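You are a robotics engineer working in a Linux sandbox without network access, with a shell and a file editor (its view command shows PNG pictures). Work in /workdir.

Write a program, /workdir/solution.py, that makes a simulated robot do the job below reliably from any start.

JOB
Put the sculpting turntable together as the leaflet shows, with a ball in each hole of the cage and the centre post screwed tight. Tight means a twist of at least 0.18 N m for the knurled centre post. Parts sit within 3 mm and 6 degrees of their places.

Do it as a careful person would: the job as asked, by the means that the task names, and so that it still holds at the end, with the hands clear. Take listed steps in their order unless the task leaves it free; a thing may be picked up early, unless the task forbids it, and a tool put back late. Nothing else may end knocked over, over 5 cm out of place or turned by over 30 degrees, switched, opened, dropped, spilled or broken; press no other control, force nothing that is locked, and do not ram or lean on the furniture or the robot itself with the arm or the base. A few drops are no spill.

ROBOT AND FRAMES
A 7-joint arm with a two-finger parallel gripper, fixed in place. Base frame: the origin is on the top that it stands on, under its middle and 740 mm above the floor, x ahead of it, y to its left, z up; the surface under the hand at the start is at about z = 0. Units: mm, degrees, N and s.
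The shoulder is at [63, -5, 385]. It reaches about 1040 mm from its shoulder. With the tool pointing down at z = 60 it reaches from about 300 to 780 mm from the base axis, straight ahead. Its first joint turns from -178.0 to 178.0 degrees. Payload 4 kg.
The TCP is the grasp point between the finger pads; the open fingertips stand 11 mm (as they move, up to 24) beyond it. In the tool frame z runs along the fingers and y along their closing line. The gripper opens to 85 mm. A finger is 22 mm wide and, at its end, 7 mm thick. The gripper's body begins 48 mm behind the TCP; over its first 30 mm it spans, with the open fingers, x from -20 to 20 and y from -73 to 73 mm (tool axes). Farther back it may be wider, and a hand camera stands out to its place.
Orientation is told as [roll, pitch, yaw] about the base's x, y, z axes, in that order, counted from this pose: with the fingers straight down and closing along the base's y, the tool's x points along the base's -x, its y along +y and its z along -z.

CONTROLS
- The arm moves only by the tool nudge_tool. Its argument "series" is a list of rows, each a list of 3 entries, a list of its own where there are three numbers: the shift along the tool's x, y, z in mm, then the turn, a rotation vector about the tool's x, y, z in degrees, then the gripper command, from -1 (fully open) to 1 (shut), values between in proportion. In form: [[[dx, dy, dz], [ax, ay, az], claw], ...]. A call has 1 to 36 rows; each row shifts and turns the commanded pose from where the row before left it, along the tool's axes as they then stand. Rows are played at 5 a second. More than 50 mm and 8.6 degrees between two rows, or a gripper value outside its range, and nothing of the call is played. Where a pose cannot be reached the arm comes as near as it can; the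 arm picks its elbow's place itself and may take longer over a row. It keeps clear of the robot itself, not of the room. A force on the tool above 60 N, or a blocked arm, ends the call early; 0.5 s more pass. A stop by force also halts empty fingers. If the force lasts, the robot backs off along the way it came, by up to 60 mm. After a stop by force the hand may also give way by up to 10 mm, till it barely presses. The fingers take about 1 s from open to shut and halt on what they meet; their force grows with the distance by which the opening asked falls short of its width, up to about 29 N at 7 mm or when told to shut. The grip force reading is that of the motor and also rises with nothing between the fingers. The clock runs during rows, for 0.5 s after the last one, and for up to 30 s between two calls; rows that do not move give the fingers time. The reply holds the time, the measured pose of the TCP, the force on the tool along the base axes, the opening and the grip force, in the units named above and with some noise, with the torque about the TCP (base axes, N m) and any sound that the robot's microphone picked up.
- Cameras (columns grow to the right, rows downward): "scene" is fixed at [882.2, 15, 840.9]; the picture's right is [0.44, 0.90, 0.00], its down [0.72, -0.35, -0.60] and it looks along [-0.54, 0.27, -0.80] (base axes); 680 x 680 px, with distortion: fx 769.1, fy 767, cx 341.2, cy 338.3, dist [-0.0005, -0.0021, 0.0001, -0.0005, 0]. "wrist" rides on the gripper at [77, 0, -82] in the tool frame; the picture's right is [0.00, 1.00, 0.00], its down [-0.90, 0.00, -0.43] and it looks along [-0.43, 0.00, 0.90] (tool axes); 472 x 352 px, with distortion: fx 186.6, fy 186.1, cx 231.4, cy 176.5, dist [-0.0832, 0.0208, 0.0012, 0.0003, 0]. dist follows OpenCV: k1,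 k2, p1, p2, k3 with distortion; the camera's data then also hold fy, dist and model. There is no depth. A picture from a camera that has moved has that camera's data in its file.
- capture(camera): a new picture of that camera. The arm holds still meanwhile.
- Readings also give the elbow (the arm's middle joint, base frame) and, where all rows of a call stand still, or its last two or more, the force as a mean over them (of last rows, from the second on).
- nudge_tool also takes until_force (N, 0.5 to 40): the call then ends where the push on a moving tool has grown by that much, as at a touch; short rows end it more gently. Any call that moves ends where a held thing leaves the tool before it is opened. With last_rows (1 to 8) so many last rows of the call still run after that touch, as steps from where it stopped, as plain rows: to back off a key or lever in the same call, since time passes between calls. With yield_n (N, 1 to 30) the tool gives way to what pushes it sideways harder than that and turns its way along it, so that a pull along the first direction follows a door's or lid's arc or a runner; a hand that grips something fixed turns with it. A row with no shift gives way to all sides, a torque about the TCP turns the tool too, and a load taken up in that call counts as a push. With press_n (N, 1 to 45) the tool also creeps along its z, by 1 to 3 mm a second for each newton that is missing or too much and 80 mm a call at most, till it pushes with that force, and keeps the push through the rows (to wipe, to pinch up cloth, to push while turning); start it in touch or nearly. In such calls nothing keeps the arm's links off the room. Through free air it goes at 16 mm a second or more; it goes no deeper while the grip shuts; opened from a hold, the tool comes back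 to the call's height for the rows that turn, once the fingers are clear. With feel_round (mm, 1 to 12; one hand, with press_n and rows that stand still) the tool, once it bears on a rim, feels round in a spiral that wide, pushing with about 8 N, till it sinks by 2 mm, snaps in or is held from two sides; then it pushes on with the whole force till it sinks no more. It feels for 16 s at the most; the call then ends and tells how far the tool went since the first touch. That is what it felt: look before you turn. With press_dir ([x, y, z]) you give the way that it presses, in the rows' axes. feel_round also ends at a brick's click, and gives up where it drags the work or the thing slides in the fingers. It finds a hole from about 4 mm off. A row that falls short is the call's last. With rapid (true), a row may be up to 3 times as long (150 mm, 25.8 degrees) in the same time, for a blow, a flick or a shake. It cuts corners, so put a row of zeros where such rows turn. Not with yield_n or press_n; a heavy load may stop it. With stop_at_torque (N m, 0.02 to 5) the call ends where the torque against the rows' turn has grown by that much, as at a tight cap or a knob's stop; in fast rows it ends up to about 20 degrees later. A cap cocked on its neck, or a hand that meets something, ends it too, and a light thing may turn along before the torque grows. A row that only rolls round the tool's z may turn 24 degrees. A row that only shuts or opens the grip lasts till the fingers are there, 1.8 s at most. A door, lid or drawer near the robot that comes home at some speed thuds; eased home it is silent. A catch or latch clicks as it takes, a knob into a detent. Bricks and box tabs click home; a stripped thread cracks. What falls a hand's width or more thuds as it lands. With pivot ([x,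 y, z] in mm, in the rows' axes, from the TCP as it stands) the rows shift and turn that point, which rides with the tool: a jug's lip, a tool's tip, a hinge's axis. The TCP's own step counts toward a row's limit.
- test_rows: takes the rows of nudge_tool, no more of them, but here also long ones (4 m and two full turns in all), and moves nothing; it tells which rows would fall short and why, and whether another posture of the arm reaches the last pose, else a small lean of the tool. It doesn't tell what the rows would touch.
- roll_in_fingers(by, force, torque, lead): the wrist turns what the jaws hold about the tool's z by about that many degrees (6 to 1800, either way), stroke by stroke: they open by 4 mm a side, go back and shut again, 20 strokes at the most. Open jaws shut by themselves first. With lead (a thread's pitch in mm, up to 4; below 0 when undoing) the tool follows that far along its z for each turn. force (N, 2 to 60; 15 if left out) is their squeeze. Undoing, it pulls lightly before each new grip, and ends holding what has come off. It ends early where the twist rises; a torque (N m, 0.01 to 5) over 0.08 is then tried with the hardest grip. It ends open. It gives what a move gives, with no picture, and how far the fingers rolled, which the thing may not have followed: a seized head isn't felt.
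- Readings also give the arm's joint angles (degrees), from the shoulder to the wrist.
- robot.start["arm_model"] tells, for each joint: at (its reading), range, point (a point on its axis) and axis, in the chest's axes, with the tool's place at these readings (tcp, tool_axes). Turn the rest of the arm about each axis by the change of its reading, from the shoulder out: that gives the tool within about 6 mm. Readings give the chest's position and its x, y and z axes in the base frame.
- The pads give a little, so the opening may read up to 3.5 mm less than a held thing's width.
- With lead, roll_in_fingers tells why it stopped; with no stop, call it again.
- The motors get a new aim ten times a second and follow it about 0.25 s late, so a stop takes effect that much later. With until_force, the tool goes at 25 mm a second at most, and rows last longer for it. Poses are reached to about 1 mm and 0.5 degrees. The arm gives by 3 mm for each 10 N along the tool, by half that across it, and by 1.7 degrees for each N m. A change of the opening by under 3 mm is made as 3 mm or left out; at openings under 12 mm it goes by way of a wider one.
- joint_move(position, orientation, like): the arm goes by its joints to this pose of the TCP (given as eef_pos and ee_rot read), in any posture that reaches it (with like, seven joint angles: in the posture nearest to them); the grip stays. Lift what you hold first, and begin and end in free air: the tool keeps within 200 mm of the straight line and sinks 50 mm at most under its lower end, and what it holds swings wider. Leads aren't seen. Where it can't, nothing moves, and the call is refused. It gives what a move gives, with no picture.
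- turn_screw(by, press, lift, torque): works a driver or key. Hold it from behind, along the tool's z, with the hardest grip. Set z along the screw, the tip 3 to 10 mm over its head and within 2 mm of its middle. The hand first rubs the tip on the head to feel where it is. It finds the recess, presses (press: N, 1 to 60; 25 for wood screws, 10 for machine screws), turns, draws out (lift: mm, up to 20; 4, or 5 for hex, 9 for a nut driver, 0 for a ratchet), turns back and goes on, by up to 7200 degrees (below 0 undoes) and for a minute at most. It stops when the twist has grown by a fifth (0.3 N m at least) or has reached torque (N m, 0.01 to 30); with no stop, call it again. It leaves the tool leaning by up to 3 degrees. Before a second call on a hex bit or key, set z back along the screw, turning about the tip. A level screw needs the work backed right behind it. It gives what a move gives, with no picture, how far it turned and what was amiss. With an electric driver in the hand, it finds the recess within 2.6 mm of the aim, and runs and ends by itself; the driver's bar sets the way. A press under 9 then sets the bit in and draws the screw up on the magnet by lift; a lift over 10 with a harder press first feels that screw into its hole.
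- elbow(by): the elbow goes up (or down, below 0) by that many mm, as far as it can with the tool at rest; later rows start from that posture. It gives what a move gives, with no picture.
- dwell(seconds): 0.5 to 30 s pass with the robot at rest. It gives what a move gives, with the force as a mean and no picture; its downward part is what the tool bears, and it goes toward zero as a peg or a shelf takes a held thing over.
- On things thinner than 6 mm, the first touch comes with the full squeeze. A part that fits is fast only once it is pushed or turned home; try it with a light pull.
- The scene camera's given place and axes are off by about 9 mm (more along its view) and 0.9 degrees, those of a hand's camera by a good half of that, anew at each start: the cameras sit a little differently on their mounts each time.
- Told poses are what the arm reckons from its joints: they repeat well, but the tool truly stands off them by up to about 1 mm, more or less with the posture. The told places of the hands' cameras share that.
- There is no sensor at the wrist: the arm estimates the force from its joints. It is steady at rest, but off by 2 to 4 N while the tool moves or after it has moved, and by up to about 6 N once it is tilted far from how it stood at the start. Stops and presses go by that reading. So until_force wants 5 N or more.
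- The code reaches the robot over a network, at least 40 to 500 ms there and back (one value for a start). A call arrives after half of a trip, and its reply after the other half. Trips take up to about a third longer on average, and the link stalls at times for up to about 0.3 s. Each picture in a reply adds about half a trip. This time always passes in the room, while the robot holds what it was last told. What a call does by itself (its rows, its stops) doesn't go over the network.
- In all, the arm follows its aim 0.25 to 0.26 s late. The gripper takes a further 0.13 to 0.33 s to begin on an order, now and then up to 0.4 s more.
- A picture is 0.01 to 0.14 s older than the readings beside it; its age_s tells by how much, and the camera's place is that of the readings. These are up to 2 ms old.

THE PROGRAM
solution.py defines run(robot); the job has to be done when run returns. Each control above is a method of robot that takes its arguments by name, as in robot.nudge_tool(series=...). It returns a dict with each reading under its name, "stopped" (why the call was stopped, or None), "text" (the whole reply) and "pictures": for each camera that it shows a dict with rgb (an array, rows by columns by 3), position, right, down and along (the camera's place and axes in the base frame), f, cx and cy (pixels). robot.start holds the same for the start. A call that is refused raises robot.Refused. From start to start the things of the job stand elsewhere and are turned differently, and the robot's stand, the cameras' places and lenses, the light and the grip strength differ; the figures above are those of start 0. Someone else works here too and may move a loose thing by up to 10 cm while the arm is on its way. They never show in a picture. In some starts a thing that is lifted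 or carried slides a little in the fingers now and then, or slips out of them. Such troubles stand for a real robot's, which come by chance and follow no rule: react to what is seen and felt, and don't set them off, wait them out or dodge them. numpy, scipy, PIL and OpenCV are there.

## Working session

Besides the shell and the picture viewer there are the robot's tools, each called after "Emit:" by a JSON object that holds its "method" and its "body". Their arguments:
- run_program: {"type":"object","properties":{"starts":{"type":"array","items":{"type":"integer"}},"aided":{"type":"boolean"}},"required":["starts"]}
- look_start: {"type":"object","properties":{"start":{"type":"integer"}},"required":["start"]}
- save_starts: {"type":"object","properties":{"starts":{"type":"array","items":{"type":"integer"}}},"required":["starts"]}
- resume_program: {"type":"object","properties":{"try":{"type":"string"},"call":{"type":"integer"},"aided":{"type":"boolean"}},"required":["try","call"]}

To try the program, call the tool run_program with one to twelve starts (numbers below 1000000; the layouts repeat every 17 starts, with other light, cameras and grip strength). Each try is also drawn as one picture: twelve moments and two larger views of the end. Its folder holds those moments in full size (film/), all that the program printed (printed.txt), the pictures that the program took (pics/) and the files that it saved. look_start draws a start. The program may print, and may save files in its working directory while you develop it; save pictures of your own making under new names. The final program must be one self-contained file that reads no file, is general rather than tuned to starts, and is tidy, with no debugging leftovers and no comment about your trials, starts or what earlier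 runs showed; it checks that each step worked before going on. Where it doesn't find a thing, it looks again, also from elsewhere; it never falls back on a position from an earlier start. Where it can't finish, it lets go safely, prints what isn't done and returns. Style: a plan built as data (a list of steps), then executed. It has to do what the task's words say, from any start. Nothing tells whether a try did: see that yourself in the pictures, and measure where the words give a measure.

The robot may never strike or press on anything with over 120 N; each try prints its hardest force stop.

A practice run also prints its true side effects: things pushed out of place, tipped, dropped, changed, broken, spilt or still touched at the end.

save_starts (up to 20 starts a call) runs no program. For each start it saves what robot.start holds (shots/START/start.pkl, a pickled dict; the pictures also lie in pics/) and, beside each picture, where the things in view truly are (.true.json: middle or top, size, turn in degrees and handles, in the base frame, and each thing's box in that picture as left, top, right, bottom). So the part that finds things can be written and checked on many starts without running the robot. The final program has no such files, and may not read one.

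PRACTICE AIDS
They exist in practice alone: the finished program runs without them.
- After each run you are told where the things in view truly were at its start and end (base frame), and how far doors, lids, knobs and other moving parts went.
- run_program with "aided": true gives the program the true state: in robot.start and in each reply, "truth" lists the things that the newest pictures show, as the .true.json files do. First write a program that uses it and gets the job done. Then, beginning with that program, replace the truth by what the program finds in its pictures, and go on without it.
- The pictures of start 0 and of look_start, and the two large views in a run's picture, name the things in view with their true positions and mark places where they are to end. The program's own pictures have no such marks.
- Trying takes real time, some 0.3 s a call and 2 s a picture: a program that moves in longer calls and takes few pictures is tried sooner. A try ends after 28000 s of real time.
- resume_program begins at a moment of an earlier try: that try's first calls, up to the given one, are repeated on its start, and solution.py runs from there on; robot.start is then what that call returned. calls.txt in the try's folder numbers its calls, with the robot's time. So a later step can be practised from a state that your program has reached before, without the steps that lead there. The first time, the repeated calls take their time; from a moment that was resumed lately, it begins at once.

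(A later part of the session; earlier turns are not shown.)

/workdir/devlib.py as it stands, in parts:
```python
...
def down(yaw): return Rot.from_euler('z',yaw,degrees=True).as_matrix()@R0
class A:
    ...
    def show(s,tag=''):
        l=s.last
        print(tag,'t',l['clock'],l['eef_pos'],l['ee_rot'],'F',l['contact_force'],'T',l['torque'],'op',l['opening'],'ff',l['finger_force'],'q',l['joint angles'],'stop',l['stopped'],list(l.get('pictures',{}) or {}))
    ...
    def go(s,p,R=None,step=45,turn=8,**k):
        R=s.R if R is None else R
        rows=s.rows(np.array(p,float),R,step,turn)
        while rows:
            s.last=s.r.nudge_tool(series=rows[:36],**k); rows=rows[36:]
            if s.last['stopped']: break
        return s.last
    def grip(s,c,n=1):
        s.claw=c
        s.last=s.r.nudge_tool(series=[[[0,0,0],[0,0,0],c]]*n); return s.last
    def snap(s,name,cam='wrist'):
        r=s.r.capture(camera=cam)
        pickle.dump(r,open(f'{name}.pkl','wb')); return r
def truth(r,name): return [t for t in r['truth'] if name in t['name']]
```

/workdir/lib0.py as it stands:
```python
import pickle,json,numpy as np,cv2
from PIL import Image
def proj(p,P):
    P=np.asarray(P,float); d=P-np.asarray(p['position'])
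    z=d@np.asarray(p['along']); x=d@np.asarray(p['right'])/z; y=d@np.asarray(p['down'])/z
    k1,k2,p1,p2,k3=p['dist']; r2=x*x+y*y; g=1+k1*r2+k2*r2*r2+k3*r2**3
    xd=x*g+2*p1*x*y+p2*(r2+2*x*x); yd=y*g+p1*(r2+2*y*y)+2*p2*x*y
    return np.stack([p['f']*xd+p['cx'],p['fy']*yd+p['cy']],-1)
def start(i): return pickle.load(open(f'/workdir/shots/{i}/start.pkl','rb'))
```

Emit:
{"method": "run_program", "body": {"starts": [0], "aided": true}}

```text
start 0: the program ran to its end; ended at 73 s after 60 calls; force stops 0; side effects: none; picture: runs/002_start0/film.png
truly, at the start (base frame, mm): white ball cage middle [195.0, 273.0, 20.0], turned 0.0 degrees; steel ball middle [515.0, 218.0, 31.0], turned 0.0 degrees; steel ball middle [560.0, 218.0, 31.0], turned 0.0 degrees; steel ball middle [605.0, 218.0, 31.0], turned 0.0 degrees; steel ball middle [515.0, 268.0, 31.0], turned 0.0 degrees; steel ball middle [560.0, 268.0, 31.0], turned 0.0 degrees; steel ball middle [605.0, 268.0, 31.0], turned 0.0 degrees; aluminium turntable plate middle [569.0, 381.0, 22.0], turned -15.0 degrees; bronze bush middle [298.0, 437.0, 23.0], turned -4.0 degrees; knurled centre post middle [113.0, 447.0, 23.0], turned -20.0 degrees; blue turntable foot middle [380.0, 318.0, 48.0], turned 0.0 degrees; turntable parts board middle [380.0, 318.0, 12.0], turned 0.0 degrees; turntable leaflet middle [380.0, 585.0, 133.0], turned 0.0 degrees
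truly, at the end (base frame, mm): white ball cage middle [195.0, 273.0, 20.0], turned 0.0 degrees; steel ball middle [515.0, 218.0, 31.0], turned 0.0 degrees; steel ball middle [560.0, 218.0, 31.0], turned 0.0 degrees; steel ball middle [605.0, 218.0, 31.0], turned 0.0 degrees; steel ball middle [515.0, 268.0, 31.0], turned 0.0 degrees; steel ball middle [560.0, 268.0, 31.0], turned 0.0 degrees; steel ball middle [605.0, 268.0, 31.0], turned 0.0 degrees; aluminium turntable plate middle [569.0, 381.0, 22.0], turned -15.0 degrees; bronze bush middle [298.0, 437.0, 23.0], turned -4.0 degrees; knurled centre post middle [115.0, 451.0, 23.0], turned 42.0 degrees; blue turntable foot middle [380.0, 318.0, 48.0], turned 0.0 degrees; turntable parts board middle [380.0, 318.0, 12.0], turned 0.0 degrees; turntable leaflet middle [380.0, 585.0, 133.0], turned 0.0 degrees
ng: 20.8
finger_force: 0.1
joint angles: [29.6, 50.9, -3.1, 115.1, 8.7, 14.1, 119.7]
elbow: [345.9, 157.0, 649.9]
joints allow a turn about the tool's z of: [360.0, -110.0]
chest position: [-0.0, 0.0, 384.9]
chest axes: [[1.0, 0.0, 0.0], [0.0, 1.0, 0.0], [0.0, 0.0, 1.0]]
stopped in row 7: the force on the tool changed by as much as was asked; the commanded pose now lies on the row's line, as far along as the tool got
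grip 0.75 t 64.5 [399.0, 214.9, 44.9] [-0.3, -0.2, -20.2] F [0.2, -1.0, -0.4] T [0.1, 0.05, 0.1] op 10.8 ff 0.1 q [30.6, 49.6, -2.6, 115.3, 8.8, 15.3, 119.0] stop None []
touch t 66.9 [400.1, 214.7, 36.5] [-0.2, -0.2, -20.2] F [0.0, -0.6, 0.3] T [0.05, 0.04, 0.04] op 10.8 ff 0.0 q [30.6, 50.9, -2.5, 115.0, 9.2, 14.3, 118.7] stop stopped in row 7: the force on the tool changed by as much as was asked; the commanded pose now lies on the row's line, as far along as the tool got []
clock: 66.9
eef_pos: [400.1, 214.7, 36.5]
ee_rot: [-0.2, -0.2, -20.2]
contact_force: [0.0, -0.6, 0.3]
torque: [0.05, 0.04, 0.04]
opening: 10.8
finger_force: 0.0
joint angles: [30.6, 50.9, -2.5, 115.0, 9.2, 14.3, 118.7]
elbow: [343.9, 161.0, 650.2]
joints allow a turn about the tool's z of: [360.0, -110.0]
chest position: [-0.0, 0.0, 384.9]
chest axes: [[1.0, 0.0, 0.0], [0.0, 1.0, 0.0], [0.0, 0.0, 1.0]]
stopped in row 7: the force on the tool changed by as much as was asked; the commanded pose now lies on the row's line, as far along as the tool got
grip 1 t 69.1 [399.8, 214.4, 44.8] [-0.2, 0.2, -19.7] F [-0.2, -0.6, -0.9] T [0.04, -0.03, 0.0] op 0.0 ff 24.1 q [29.6, 49.8, -3.4, 115.0, 9.4, 15.7, 119.4] stop None []
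touch t 71.4 [399.9, 215.0, 36.0] [-0.2, 0.2, -19.7] F [-0.7, -0.7, 1.0] T [-0.16, -0.05, 0.05] op 0.0 ff 22.7 q [29.8, 51.0, -3.2, 114.8, 9.7, 14.7, 119.0] stop stopped in row 7: the force on the tool changed by as much as was asked; the commanded pose now lies on the row's line, as far along as the tool got []
clock: 71.4
eef_pos: [399.9, 215.0, 36.0]
ee_rot: [-0.2, 0.2, -19.7]
contact_force: [-0.7, -0.7, 1.0]
torque: [-0.16, -0.05, 0.05]
opening: 0.0
finger_force: 22.7
joint angles: [29.8, 51.0, -3.2, 114.8, 9.7, 14.7, 119.0]
elbow: [345.8, 158.0, 650.0]
joints allow a turn about the tool's z of: [360.0, -110.0]
chest position: [-0.0, 0.0, 384.9]
chest axes: [[1.0, 0.0, 0.0], [0.0, 1.0, 0.0], [0.0, 0.0, 1.0]]
stopped in row 7: the force on the tool changed by as much as was asked; the commanded pose now lies on the row's line, as far along as the tool got
```

```bash
cd /workdir; ls runs/002_start0 runs/002_start0/pics runs/002_start0/film; grep -v -E '^(clock|eef_pos|ee_rot|contact_force|torque|opening|finger_force|joint angles|elbow|chest|joints allow|stopped in)' runs/002_start0/printed.txt | cut -c1-260; head -5 runs/002_start0/calls.txt | cut -c1-300
```

```text
runs/002_start0:
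balls.pkl
bush.pkl
cage.pkl
calls.txt
film
film.png
foot0.pkl
foot120.pkl
foot180.pkl
foot60.pkl
grip-0.5.pkl
grip-1.pkl
grip0.25.pkl
grip0.5.pkl
grip0.75.pkl
grip0.pkl
grip1.pkl
pics
plate.pkl
post.pkl
printed.txt
solution.py

runs/002_start0/film:
00_0s.png
01_6s.png
02_13s.png
03_24s.png
04_33s.png
05_38s.png
06_44s.png
07_50s.png
08_55s.png
09_67s.png
10_73s.png
11_73s.png

runs/002_start0/pics:
000_scene.json
000_scene.png
000_wrist.json
000_wrist.png
004_wrist.json
004_wrist.png
008_wrist.json
008_wrist.png
011_wrist.json
011_wrist.png
015_wrist.json
015_wrist.png
019_wrist.json
019_wrist.png
024_wrist.json
024_wrist.png
027_wrist.json
027_wrist.png
032_wrist.json
032_wrist.png
034_wrist.json
034_wrist.png
040_wrist.json
040_wrist.png
045_wrist.json
045_wrist.png
050_wrist.json
050_wrist.png
054_wrist.json
054_wrist.png
059_wrist.json
059_wrist.png
064_wrist.json
064_wrist.png
069_wrist.json
069_wrist.png
/workdir/runs/002_start0 True
[{'name': 'white ball cage', 'centre': [195.0, 273.0, 20.0], 'size': [124.0, 126.0, 16.0], 'yaw': 0.0, 'tilt': 0, 'foot_top_z': [12.0, 28.0]}, {'name': 'steel ball', 'centre': [515.0, 218.0, 31.0], 'size': [19.0, 19.0, 19.0], 'yaw': 0.0, 'tilt': 0, 'foot_top_z
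 t 1.5 [379.9, 317.8, 200.0] [-0.2, 0.1, 0.0] F [-0.1, -1.5, 0.7] T [0.13, 0.11, -0.02] op 85.2 ff 0.0 q [37.8, 34.3, -10.2, 102.0, 8.2, 44.7, 127.8] stop None []
dict_keys(['stopped', 'text', 'clock', 'eef_pos', 'ee_rot', 'contact_force', 'torque', 'opening', 'finger_force', 'joint angles', 'elbow', "joints allow a turn about the tool's z of", 'chest position', 'chest axes', 'truth', 'pictures'])
foot0 t 2.5 [380.2, 319.0, 130.2] [0.0, 0.0, -0.1] F [0.4, -0.6, 0.7] T [0.03, 0.09, -0.1] op 85.2 ff 0.0 q [38.7, 41.9, -9.0, 104.8, 10.7, 34.2, 125.5] stop None []
foot0 t 3.4 [379.7, 317.7, 129.8] [0.0, 0.0, -0.1] F [0.3, -0.4, 0.2] T [0.03, 0.05, -0.06] op 85.2 ff 0.0 q [38.6, 41.8, -9.0, 105.1, 10.8, 34.0, 125.6] stop None []
foot-60 t 6.1 [379.9, 318.1, 130.3] [0.2, 0.0, -59.6] F [0.5, -0.3, 0.3] T [0.0, 0.1, 0.03] op 85.2 ff 0.1 q [49.1, 41.1, 6.6, 105.6, -7.7, 33.6, 82.7] stop None []
foot-60 t 7.0 [380.7, 317.8, 129.1] [0.2, 0.1, -60.1] F [0.7, -0.4, 1.0] T [0.12, 0.12, 0.05] op 85.2 ff 0.1 q [49.0, 41.2, 6.6, 105.5, -7.9, 33.5, 82.4] stop None []
foot-120 t 9.6 [379.9, 317.6, 130.3] [-0.3, 0.0, -120.2] F [1.2, 0.2, 1.0] T [-0.09, 0.16, -0.07] op 85.2 ff 0.0 q [59.8, 42.6, 22.9, 105.8, -26.3, 37.1, 38.9] stop None []
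foot-120 t 10.5 [379.9, 317.8, 130.2] [0.2, 0.0, -120.1] F [0.5, 0.0, 1.3] T [-0.03, 0.09, -0.02] op 85.2 ff 0.0 q [60.3, 42.6, 23.2, 105.9, -26.1, 36.7, 38.5] stop None []
foot-180 t 13.4 [379.5, 318.1, 130.1] [0.1, 0.0, -179.9] F [1.1, -2.0, 0.6] T [0.18, 0.27, 0.05] op 85.2 ff 0.0 q [70.3, 46.4, 39.4, 106.2, -42.1, 43.2, -7.1] stop None []
foot-180 t 14.3 [379.5, 318.5, 130.5] [0.0, -0.1, -179.7] F [0.9, -2.0, 0.6] T [0.16, 0.24, 0.04] op 85.2 ff 0.1 q [70.2, 46.3, 39.3, 106.2, -42.1, 43.2, -7.0] stop None []
taken
 t 18.8 [194.4, 272.2, 69.9] [-0.3, -0.3, -90.3] F [-0.2, -1.0, 1.0] T [0.11, 0.06, 0.01] op 85.2 ff 0.0 q [65.1, 42.8, 2.3, 133.7, -24.0, 4.2, 50.3] stop None []
 t 24.5 [298.4, 437.6, 70.0] [0.2, 0.2, -0.5] F [0.8, -0.5, 0.9] T [0.06, 0.08, 0.12] op 85.2 ff 0.0 q [56.3, 52.2, -7.7, 95.8, 10.9, 32.6, 109.3] stop None []
 t 27.6 [113.7, 446.7, 69.6] [-0.2, 0.3, 0.5] F [0.4, -0.7, 0.6] T [-0.07, 0.01, 0.12] op 85.2 ff 0.2 q [79.4, 48.9, -5.0, 105.7, 7.9, 25.9, 90.7] stop None []
 t 34.8 [569.5, 380.3, 79.9] [0.3, 0.0, -19.8] F [0.6, -0.2, 0.5] T [-0.13, 0.18, 0.17] op 85.2 ff 0.1 q [34.7, 64.0, -4.2, 61.2, 4.4, 54.7, 121.1] stop None []
 t 36.6 [559.4, 242.5, 80.5] [0.0, 0.0, -20.2] F [0.3, -0.7, 1.0] T [0.1, 0.18, -0.04] op 85.2 ff 0.1 q [23.0, 55.5, -4.9, 82.9, 6.0, 41.9, 129.6] stop None []
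grip -1 t 41.7 [399.7, 214.4, 45.0] [-0.2, 0.1, -19.8] F [0.7, -0.9, 2.8] T [0.05, 0.05, 0.01] op 85.2 ff 0.5 q [30.3, 49.7, -2.4, 115.2, 7.2, 15.5, 121.3] stop None []
touch t 43.5 [400.2, 214.9, 44.4] [0.4, 0.1, -19.8] F [0.7, -2.1, 4.0] T [0.26, 0.23, 0.07] op 85.6 ff 0.5 q [29.8, 49.7, -2.8, 115.5, 7.3, 14.7, 121.4] stop stopped in row 4: the force on the tool changed by as much as was asked; the commanded pose now lies o
grip -0.5 t 45.7 [402.6, 219.8, 50.3] [0.7, -0.1, -19.9] F [1.0, 4.5, 11.6] T [0.35, 0.08, -0.12] op 66.0 ff 5.3 q [30.1, 49.0, -3.0, 115.0, 7.2, 15.5, 121.1] stop None []
touch t 47.3 [402.3, 219.3, 50.4] [1.3, 0.0, -19.9] F [0.2, -1.5, 3.5] T [0.03, -0.01, 0.01] op 64.4 ff 0.1 q [29.3, 48.9, -3.6, 115.5, 7.5, 14.8, 121.3] stop stopped in row 3: the force on the tool changed by as much as was asked; the commanded pose now lies 
grip 0 t 49.8 [400.5, 215.3, 44.1] [-0.2, -0.1, -19.9] F [1.4, -1.1, 0.5] T [0.23, 0.27, 0.15] op 42.8 ff 0.1 q [30.6, 49.8, -2.4, 115.1, 7.7, 15.4, 120.5] stop None []
touch t 52.5 [400.7, 215.6, 34.3] [-0.2, -0.1, -19.9] F [0.4, -1.6, 0.9] T [0.19, 0.13, 0.23] op 42.8 ff 0.1 q [30.7, 51.2, -2.3, 114.8, 8.0, 14.2, 120.2] stop stopped in row 8: the force on the tool changed by as much as was asked; the commanded pose now lies
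grip 0.25 t 54.8 [399.7, 214.7, 44.7] [-0.2, -0.1, -19.9] F [0.0, -0.9, -0.2] T [0.17, 0.02, -0.04] op 32.0 ff 0.0 q [30.5, 49.7, -2.5, 115.2, 8.1, 15.4, 120.1] stop None []
touch t 57.1 [399.9, 215.1, 35.6] [-0.2, -0.1, -19.9] F [-0.2, -1.1, 2.2] T [-0.01, 0.06, 0.09] op 32.0 ff 0.0 q [30.6, 51.0, -2.4, 115.0, 8.4, 14.2, 119.8] stop stopped in row 7: the force on the tool changed by as much as was asked; the commanded pose now li
grip 0.5 t 59.3 [399.8, 214.1, 45.0] [0.3, 0.2, -20.2] F [0.6, -0.3, 0.7] T [-0.12, 0.13, -0.01] op 20.8 ff 0.0 q [29.4, 49.6, -3.3, 115.4, 8.4, 15.1, 120.1] stop None []
touch t 61.8 [400.3, 215.0, 36.3] [0.3, 0.2, -20.2] F [0.5, -0.8, 1.6] T [0.07, 0.13, 0.03] op 20.8 ff 0.1 q [29.6, 50.9, -3.1, 115.1, 8.7, 14.1, 119.7] stop stopped in row 7: the force on the tool changed by as much as was asked; the commanded pose now lies o
grip 0.75 t 64.5 [399.0, 214.9, 44.9] [-0.3, -0.2, -20.2] F [0.2, -1.0, -0.4] T [0.1, 0.05, 0.1] op 10.8 ff 0.1 q [30.6, 49.6, -2.6, 115.3, 8.8, 15.3, 119.0] stop None []
touch t 66.9 [400.1, 214.7, 36.5] [-0.2, -0.2, -20.2] F [0.0, -0.6, 0.3] T [0.05, 0.04, 0.04] op 10.8 ff 0.0 q [30.6, 50.9, -2.5, 115.0, 9.2, 14.3, 118.7] stop stopped in row 7: the force on the tool changed by as much as was asked; the commanded pose now lies
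grip 1 t 69.1 [399.8, 214.4, 44.8] [-0.2, 0.2, -19.7] F [-0.2, -0.6, -0.9] T [0.04, -0.03, 0.0] op 0.0 ff 24.1 q [29.6, 49.8, -3.4, 115.0, 9.4, 15.7, 119.4] stop None []
touch t 71.4 [399.9, 215.0, 36.0] [-0.2, 0.2, -19.7] F [-0.7, -0.7, 1.0] T [-0.16, -0.05, 0.05] op 0.0 ff 22.7 q [29.8, 51.0, -3.2, 114.8, 9.7, 14.7, 119.0] stop stopped in row 7: the force on the tool changed by as much as was asked; the commanded pose now li
1 1.5 s nudge_tool
2 2.5 s nudge_tool
3 3.4 s nudge_tool
4 3.7 s capture
5 6.1 s nudge_tool
```

View /workdir/runs/002_start0/film.png

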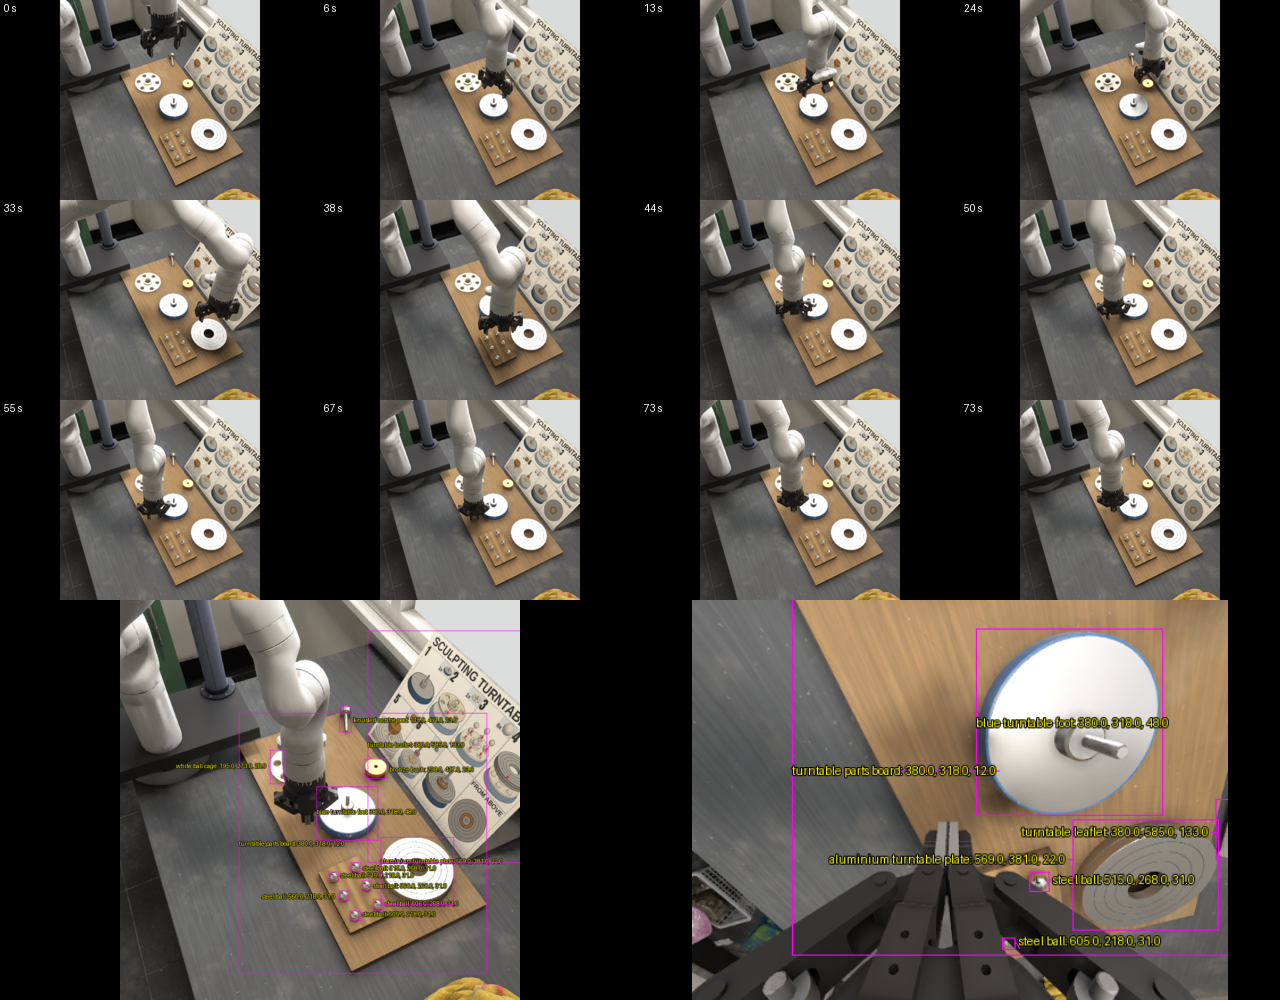

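```bash
cd /workdir; python3 -c "
from lib0 import *
ims=[]
for n in ['foot0','foot120','cage','bush','post','plate','balls','grip0.25','grip1']:
    r=pickle.load(open(f'runs/002_start0/{n}.pkl','rb'))
    ims.append(cv2.resize(r['pictures']['wrist']['rgb'],None,fx=1.4,fy=1.4,interpolation=cv2.INTER_CUBIC))
    if n=='post': print(r.keys(), {k:v for k,v in r['pictures']['wrist'].items() if k!='rgb'},[t for t in r['truth'] if 'post' in t['name']])
Image.fromarray(np.vstack([np.hstack(ims[i:i+3]) for i in (0,3,6)])).save('pics/a.png')
"
```

```text
dict_keys(['stopped', 'text', 'taken', 'truth', 'pictures']) {'position': array([ 36.6, 445.4, 151.7]), 'right': array([-7.3e-03,  1.0e+00, -2.0e-04]), 'down': array([0.905 , 0.0067, 0.4255]), 'along': array([ 0.4255,  0.003 , -0.905 ]), 'f': 186.6, 'cx': 231.4, 'cy': 176.5, 'fy': 186.1, 'dist': array([-0.0832,  0.0208,  0.0012,  0.0003,  0.    ]), 'model': 'radial', 'age_s': 0.092} [{'name': 'knurled centre post', 'centre': [113.0, 447.0, 23.0], 'size': [32.0, 32.0, 70.0], 'yaw': -20.0, 'tilt': 102, 'foot_top_z': [0.0, 46.0]}]
```

View /workdir/pics/a.png

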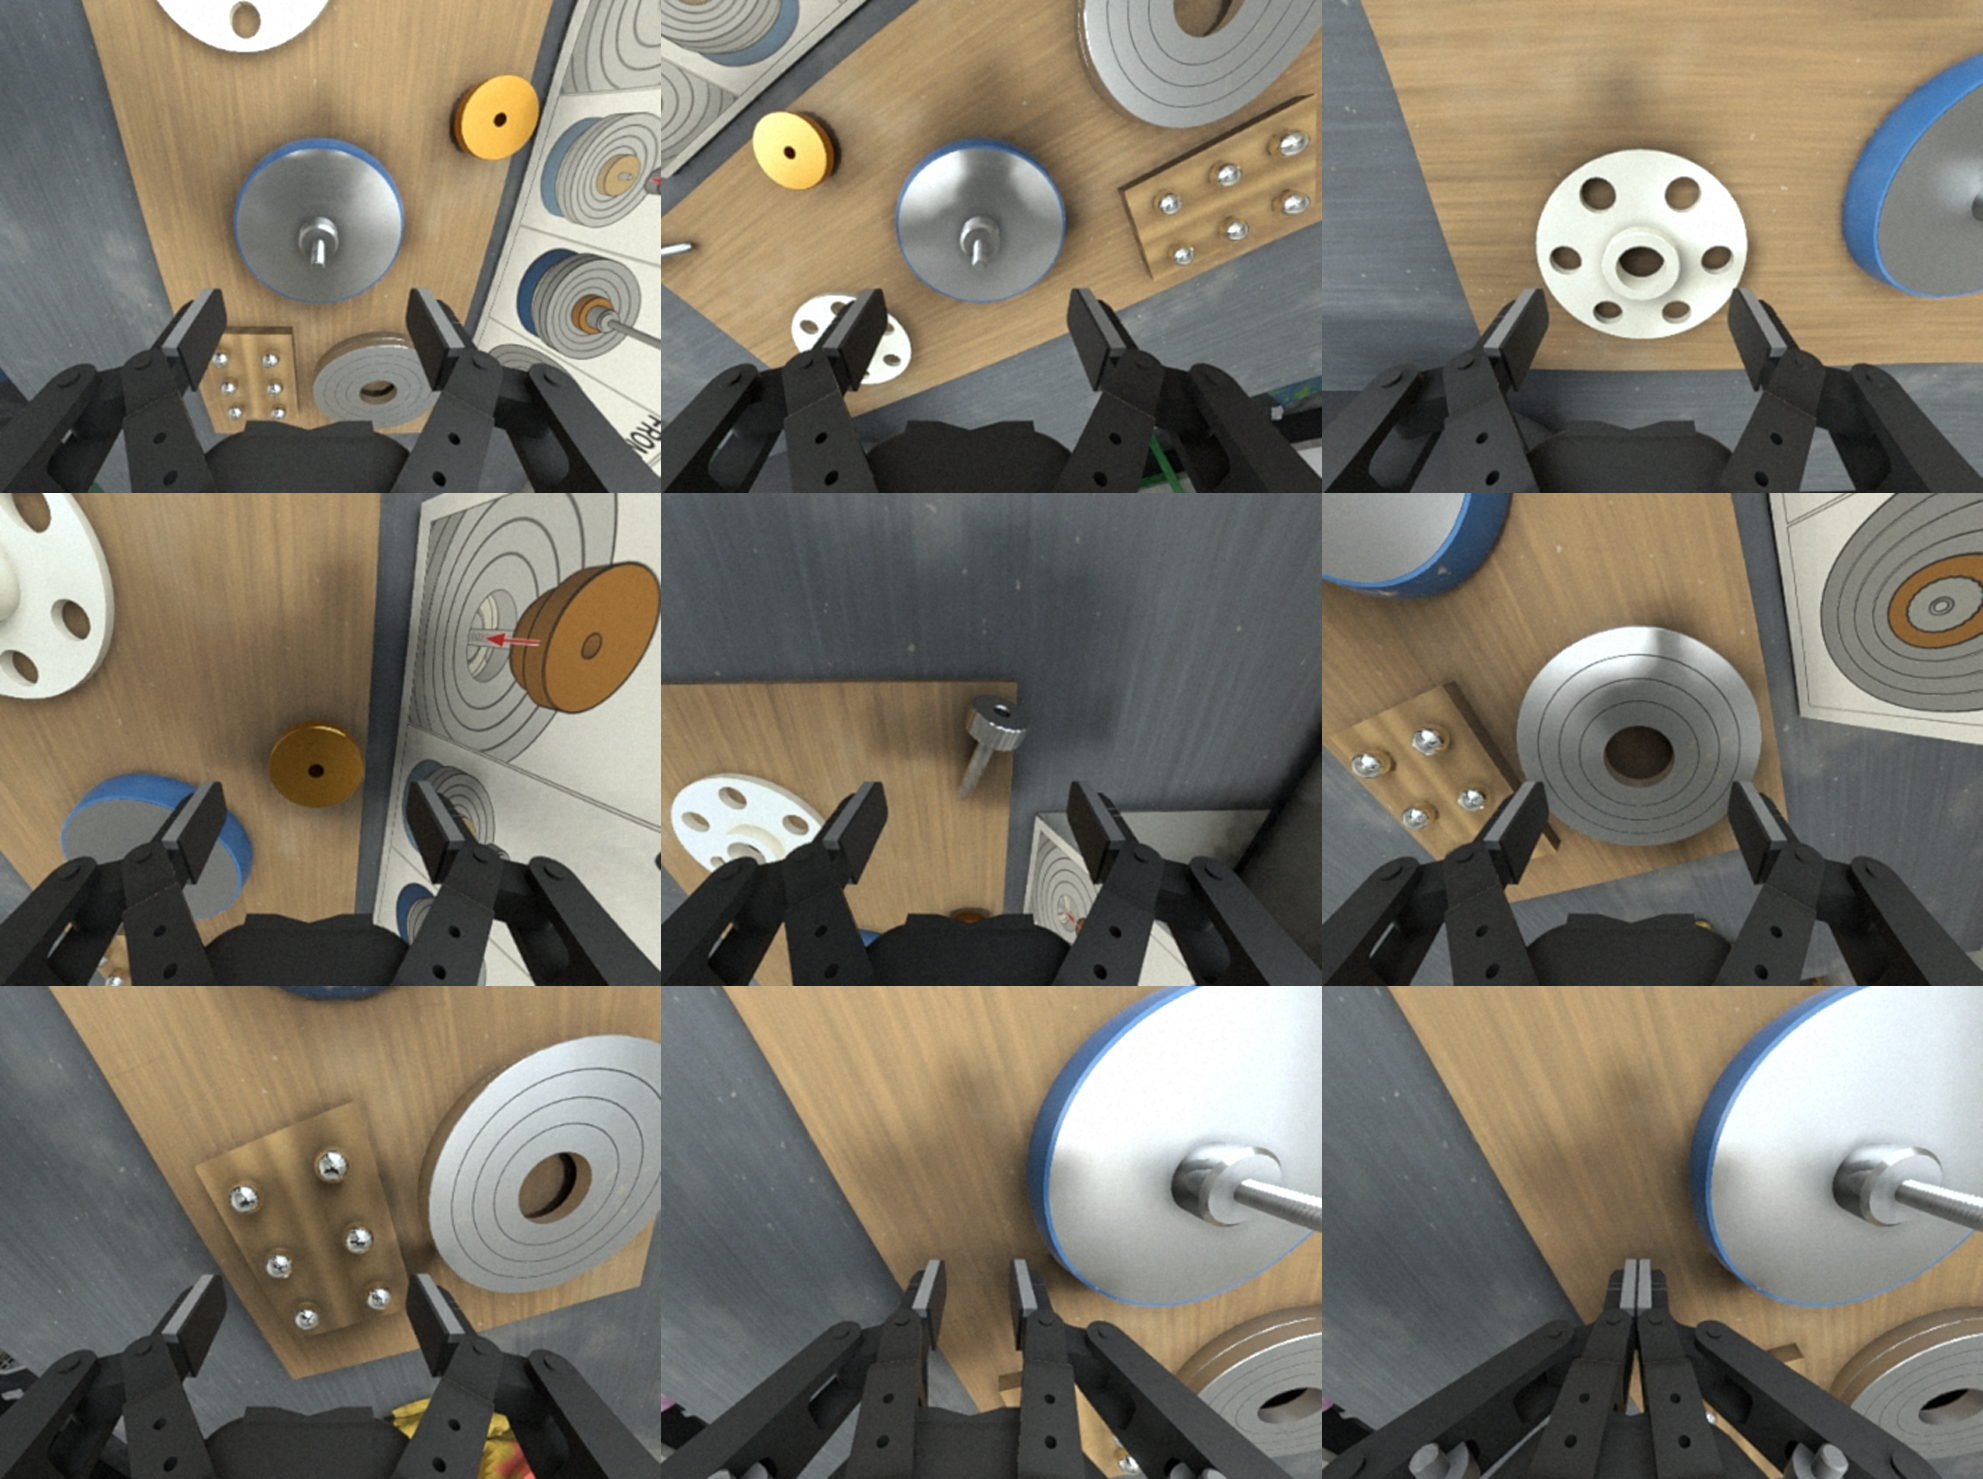

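```bash
cd /workdir
cat > vis0.py <<'E'
import numpy as np, cv2, pickle
from scipy.spatial.transform import Rotation as Rot
from scipy.optimize import least_squares
from scipy.ndimage import map_coordinates, gaussian_filter
from PIL import Image
class View:
    def __init__(s,pic,fix=None):
        s.pic=pic; s.rgb=pic['rgb']
        u,_,vt=np.linalg.svd(np.array([pic['right'],pic['down'],pic['along']],float).T)
        s.R0=u@vt; s.C0=np.array(pic['position'],float)
        s.img=cv2.GaussianBlur(s.rgb.astype(np.float32),(0,0),0.7)
        s.set(np.zeros(6) if fix is None else fix)
    def set(s,fix):
        s.R=s.R0@Rot.from_rotvec(fix[3:6],degrees=True).as_matrix(); s.C=s.C0+s.R0@fix[:3]
    def project(s,P):
        p=s.pic; d=(np.asarray(P,float)-s.C)@s.R
        z=np.maximum(d[...,2],1e-3); x=d[...,0]/z; y=d[...,1]/z
        k1,k2,p1,p2,k3=p['dist']; r2=x*x+y*y; g=1+r2*(k1+r2*(k2+r2*k3))
        return np.stack([p['f']*(x*g+2*p1*x*y+p2*(r2+2*x*x))+p['cx'],p['fy']*(y*g+p1*(r2+2*y*y)+2*p2*x*y)+p['cy']],-1)
    def ray(s,uv):
        p=s.pic
        K=np.array([[p['f'],0,p['cx']],[0,p['fy'],p['cy']],[0,0,1]])
        q=cv2.undistortPointsIter(np.asarray(uv,float).reshape(-1,1,2),K,np.array(p['dist'],float),None,None,(3,30,1e-9)).reshape(-1,2)
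        d=np.c_[q,np.ones(len(q))]@s.R.T
        return d/np.linalg.norm(d,axis=1,keepdims=True)
    def onplane(s,uv,z):
        d=s.ray(uv); return s.C+d*((z-s.C[2])/d[:,2])[:,None]
    def sample(s,uv):
        uv=uv.astype(np.float32); return cv2.remap(s.img,uv[...,0],uv[...,1],cv2.INTER_CUBIC,borderMode=cv2.BORDER_REPLICATE)
    def top(s,c,half,z,res=0.25):
        g=np.arange(-half,half+1e-6,res); X,Y=np.meshgrid(c[0]+g,c[1]-g)
        uv=s.project(np.stack([X,Y,np.full_like(X,z)],-1)).astype(np.float32)
        return cv2.remap(s.rgb,uv[...,0],uv[...,1],cv2.INTER_CUBIC)
def circle(c,r,z,a):
    return np.stack([c[0]+r*np.cos(a),c[1]+r*np.sin(a),z+0*a],-1)
def edges(v,P,T,w):
    uv=v.project(P); t=v.project(P+0.1*T)-uv; n=np.c_[t[:,1],-t[:,0]]; n/=np.linalg.norm(n,axis=1,keepdims=True)
    s=np.arange(-w-.5,w+.51,.25)
    pr=v.sample(uv[:,None]+s[None,:,None]*n[:,None])
    g=np.linalg.norm(pr[:,4:]-pr[:,:-4],axis=2); s=s[2:-2]
    k=g.argmax(1); i=np.arange(len(k)); ok=(k>0)&(k<len(s)-1)&(g[i,k]>8)
    k=np.clip(k,1,len(s)-2); a,b,c=g[i,k-1],g[i,k],g[i,k+1]
    off=s[k]+.25*.5*(a-c)/np.minimum(a-2*b+c,-1e-6)
    ok&=(uv[:,0]>3)&(uv[:,0]<v.rgb.shape[1]-4)&(uv[:,1]>3)&(uv[:,1]<v.rgb.shape[0]-4)
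    return uv+off[:,None]*n,n,ok
def load(run,n,fix=None,cam='wrist'): return View(pickle.load(open(f'/workdir/runs/{run}/{n}.pkl','rb'))['pictures'][cam],fix)
def zoom(v,pts,box=None,k=4):
    allp=np.vstack([v.project(p) for p in pts])
    l,t=np.maximum(allp.min(0)-12,0).astype(int); r,b=(allp.max(0)+12).astype(int)
    if box: l,t,r,b=box
    M=np.array([[1/k,0,l],[0,1/k,t]])
    im=cv2.warpAffine(v.rgb,M,(int((r-l)*k),int((b-t)*k)),flags=cv2.INTER_CUBIC|cv2.WARP_INVERSE_MAP)
    for q in allp: cv2.circle(im,(int(round((q[0]-l)*k*8)),int(round((q[1]-t)*k*8))),8,(255,0,0),-1,cv2.LINE_AA,3)
    return im
def sheet(ims,name,cols=3):
    h=max(i.shape[0] for i in ims); w=max(i.shape[1] for i in ims)
    rows=(len(ims)+cols-1)//cols; M=np.zeros((h*rows,w*cols,3),np.uint8)
    for j,i in enumerate(ims): M[(j//cols)*h:(j//cols)*h+i.shape[0],(j%cols)*w:(j%cols)*w+i.shape[1]]=i
    Image.fromarray(M).save(f'/workdir/pics/{name}.png')
E
cat > geo1.py <<'E'
from vis0 import *
run='002_start0'
V={n:load(run,n) for n in ['foot0','foot60','foot120','foot180','cage','bush','plate','balls','grip1','post']}
a=np.linspace(0,2*np.pi,90,endpoint=False)
names=['zb','rb','zp','rp','zc','rc','rh','Rh','zf','rf']
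g0=np.array([34.5,26,32,72,19,62.5,10.2,46,34,62.])
def model(g,n,v):
    zb,rb,zp,rp,zc,rc,rh,Rh,zf,rf=g
    out=[]
    def add(c,r,z,side=None,a=a):
        P=circle(c,r,z,a); T=np.stack([-np.sin(a),np.cos(a),0*a],-1)
        d=V[n].C0[:2]-c; f=(np.cos(a)*d[0]+np.sin(a)*d[1])
        m=np.ones(len(a),bool)
        if side=='far': m=f<r*.6
        out.append((P[m],T[m]))
    if n in('foot0','foot60','foot120','foot180','bush'): add(np.array([298,437]),rb,zb,'far' if n=='bush' else None)
    if n in('plate','balls'): add(np.array([569,381]),rp,zp)
    if n in('cage','foot0'):
        add(np.array([195,273]),rc,zc,'far')
        for k in range(6): add(np.array([195+Rh*np.cos(k*np.pi/3),273+Rh*np.sin(k*np.pi/3)]),rh,zc,None,a[::4])
    if n in('foot0','foot60','foot120','foot180','grip1','cage'): add(np.array([380,318]),rf,zf)
    return out
x=np.r_[np.zeros(6),g0]
for w in (9,6,4,2.5,2,1.5):
    obs={}
    for n,v in V.items():
        v.set(x[:6]); m=model(x[6:],n,v)
        if m: obs[n]=edges(v,np.vstack([p for p,t in m]),np.vstack([t for p,t in m]),w)
    def res(x):
        r=[]
        for n,(q,nn,ok) in obs.items():
            v=V[n]; v.set(x[:6]); P=np.vstack([p for p,t in model(np.r_[x[6:]],n,v)])
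            if len(P)!=len(q): P=np.resize(P,(len(q),3))
            r.append((((v.project(P)-q)*nn).sum(1))[ok&(q[:,1]<205)])
        return np.concatenate(r+[(x[6:]-g0)*np.array([10,.1,10,.1,.1,.1,.1,.1,.1,.1])*(10 if w>5 else 1)])
    s=least_squares(res,x,loss='cauchy',f_scale=w/5); x=s.x
    print(w,x[:6].round(2),dict(zip(names,x[6:].round(2).tolist())),np.median(abs(s.fun)))
np.save('fix0.npy',x[:6])
ims=[]
for n in ['foot0','cage','bush','plate','grip1','foot180']:
    v=V[n]; v.set(x[:6]); ims.append(zoom(v,[p for p,t in model(x[6:],n,v)],(100,20,440,240) if n!='grip1' else (132,20,472,240),k=2))
sheet(ims,'a')
E
python3 geo1.py
```

```text
9 [ 5.62  3.55 -3.21  0.23 -0.31 -0.09] {'zb': 34.5, 'rb': 25.65, 'zp': 32.0, 'rp': 71.74, 'zc': 17.46, 'rc': 63.24, 'rh': 8.78, 'Rh': 46.34, 'zf': 34.42, 'rf': 62.34} 0.5228731287509765
6 [ 5.23  3.03 -4.18 -0.07 -0.18  0.04] {'zb': 34.5, 'rb': 25.8, 'zp': 32.0, 'rp': 72.09, 'zc': 18.11, 'rc': 63.47, 'rh': 9.5, 'Rh': 46.06, 'zf': 35.12, 'rf': 62.47} 0.3702016976866566
4 [ 5.22  3.35 -4.01  0.05 -0.19  0.05] {'zb': 34.51, 'rb': 25.78, 'zp': 31.41, 'rp': 72.04, 'zc': 18.07, 'rc': 63.42, 'rh': 9.5, 'Rh': 46.05, 'zf': 35.01, 'rf': 62.31} 0.32236388071172184
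2.5 [ 5.03  3.64 -3.91  0.13 -0.15  0.07] {'zb': 34.5, 'rb': 25.77, 'zp': 31.35, 'rp': 72.01, 'zc': 18.7, 'rc': 63.15, 'rh': 9.61, 'Rh': 45.95, 'zf': 34.71, 'rf': 62.19} 0.2645634715108415
2 [ 4.97  3.69 -3.89  0.15 -0.14  0.09] {'zb': 34.5, 'rb': 25.76, 'zp': 31.38, 'rp': 72.01, 'zc': 18.92, 'rc': 63.06, 'rh': 9.66, 'Rh': 45.94, 'zf': 34.53, 'rf': 62.17} 0.23615970595885769
1.5 [ 4.93  3.65 -3.9   0.14 -0.13  0.09] {'zb': 34.5, 'rb': 25.77, 'zp': 31.35, 'rp': 72.05, 'zc': 19.03, 'rc': 63.03, 'rh': 9.69, 'Rh': 45.94, 'zf': 34.43, 'rf': 62.15} 0.22195347379377184
```

View /workdir/pics/a.png

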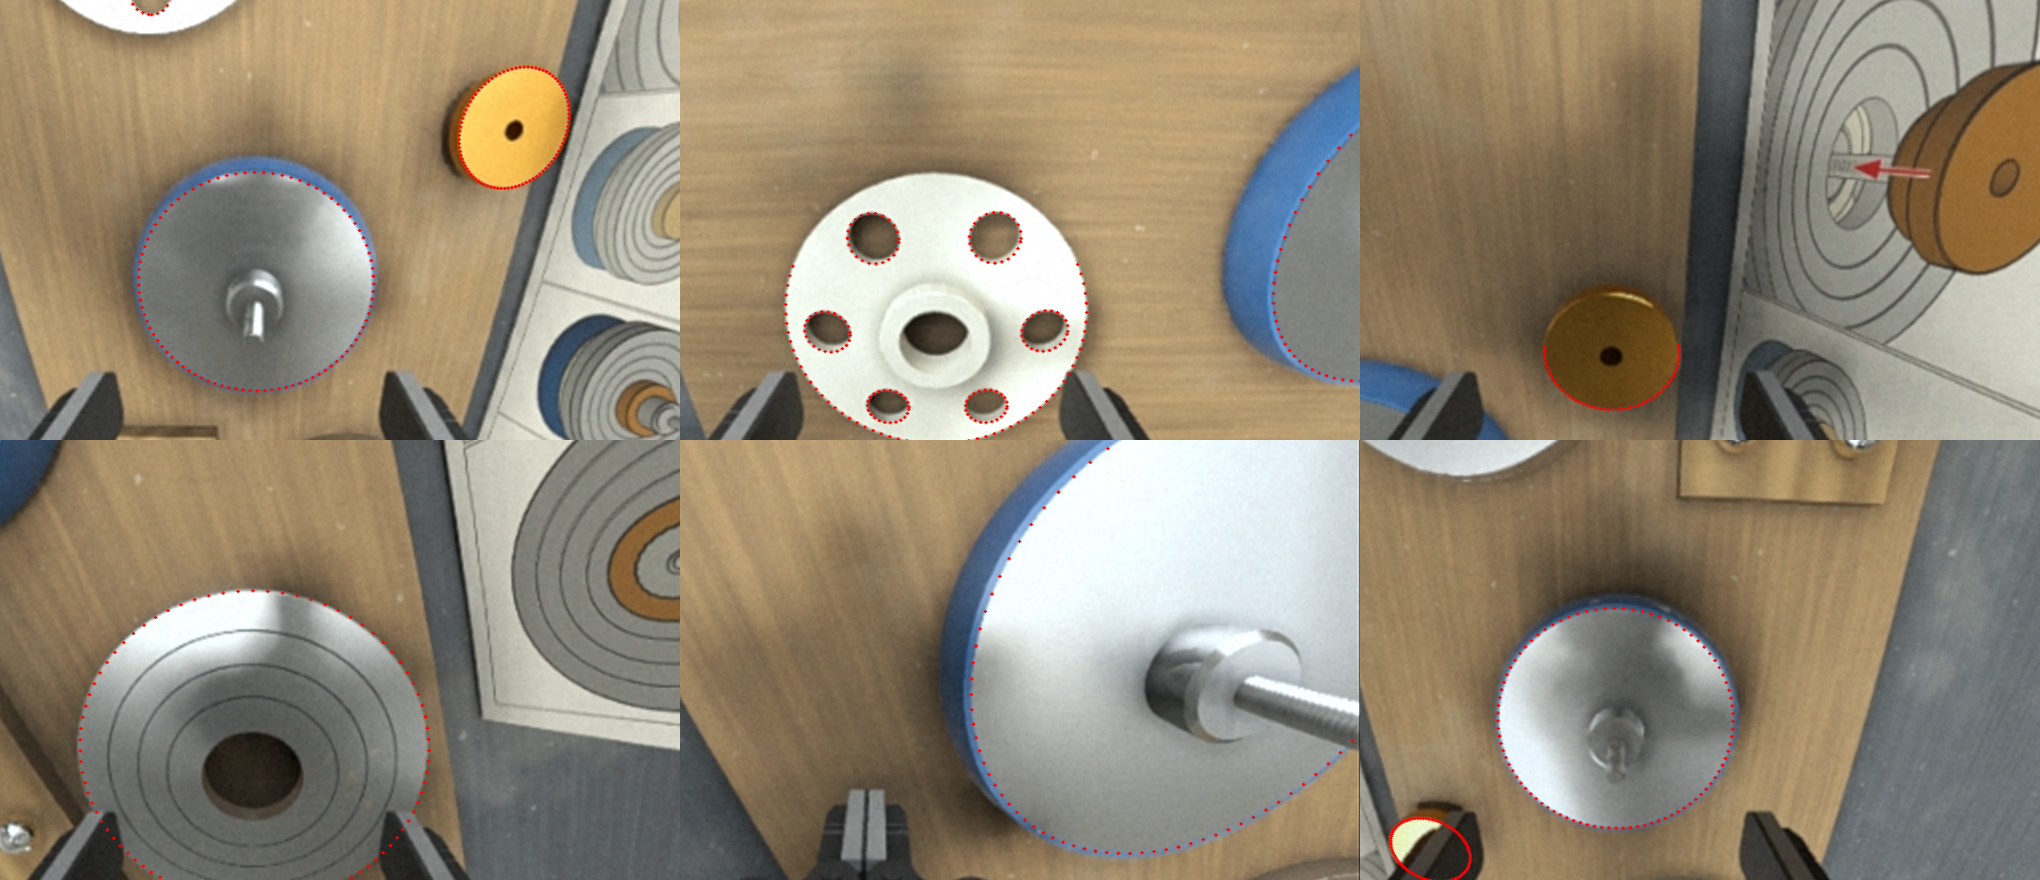

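```bash
cd /workdir
cat >> devlib.py <<'E'
def ext(w): return 24.4-56.4+np.sqrt(56.4**2-(w/2-6)**2)
def claw(w): return float(np.clip(1-w/42.6,-1,1))
def fine(a,p,R,tol=.3,n=5,v=False):
    for i in range(n):
        a.go(p,R)
        e=np.linalg.norm(a.p-p)
        if v: a.show('fine')
        if e<tol: break
    return i+1,e
def tell(a,*names):
    r=a.r.capture(camera='scene')
    for n in names:
        for t in truth(r,n): print('   truth',t['name'],t['centre'],t['yaw'],t['tilt'],t['foot_top_z'])
    return r
E
cat > solution.py <<'E'
import sys,os
sys.path.insert(0,'/workdir')
from devlib import *
def run(robot):
    a=A(robot)
    R=down(-30)
    a.go([195,273,130],R); a.show('a')
    for i in range(3):
        a.last=robot.dwell(seconds=0.5); a.show('dwell')
    for i in range(3):
        a.grip(-1); a.show('zero')
    for i in range(4):
        a.last=robot.nudge_tool(series=[[[.2,0,0],[0,0,0],-1]]); a.show('.2')
    for i in range(4):
        a.last=robot.nudge_tool(series=[[[0,1,0],[0,0,0],-1]]); a.show('1y')
    for i in range(3):
        a.last=robot.nudge_tool(series=[[[0,0,5],[0,0,0],-1]]+[[[0,0,0],[0,0,0],-1]]*3); a.show('5z+wait')
    a.grip(claw(54))
    print(fine(a,np.array([195,273,21+ext(42)]),R,v=True))
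    a.grip(1); a.show('cage gripped'); a.snap('cage_in')
    a.go([195,273,135],R); a.show('lifted'); a.snap('cage_up')
    print(fine(a,np.array([380,318,135]),R)); a.snap('cage_over')
    print(fine(a,np.array([380,318,90]),R)); a.snap('cage_over2')
    a.go([380,318,60],R,step=2,until_force=6); a.show('cage down'); a.snap('cage_down')
    a.grip(claw(54)); a.show('open')
    a.go([380,318,130],R); a.snap('cage_done')
    r=tell(a,'cage','foot','post')
    cy=truth(r,'cage')[0]['yaw']
    a.grip(claw(34))
    for k,b in enumerate(truth(r,'ball')[1:] if 'cage' in truth(r,'ball')[0]['name'] else truth(r,'steel ball')):
        c=np.array(b['centre'],float)
        R=down(-90)
        a.go([c[0],c[1],120],R)
        fine(a,np.array([c[0],c[1],27+ext(19)]),R,.5)
        a.grip(1); a.show('ball')
        a.go([c[0],c[1],120],R)
        ang=np.radians(cy+60*k)
        h=np.array([380+46*np.cos(ang),318+46*np.sin(ang)])
        yaw=(cy+60*k)%180-180
        R=down(yaw)
        a.go([*h,120],R)
        fine(a,np.array([*h,53+ext(19)]),R)
        if k==0: a.snap('ball_over')
        a.go([*h,38+ext(19)],R,step=2,until_force=6); a.show('ball down')
        a.go(a.p+[0,0,.7],R)
        a.grip(claw(34))
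        a.go([*h,120],R)
    a.go([440,318,130],down(0)); a.snap('balls_done')
    tell(a,'ball','foot','post')
E
```

```text
(no output)
```

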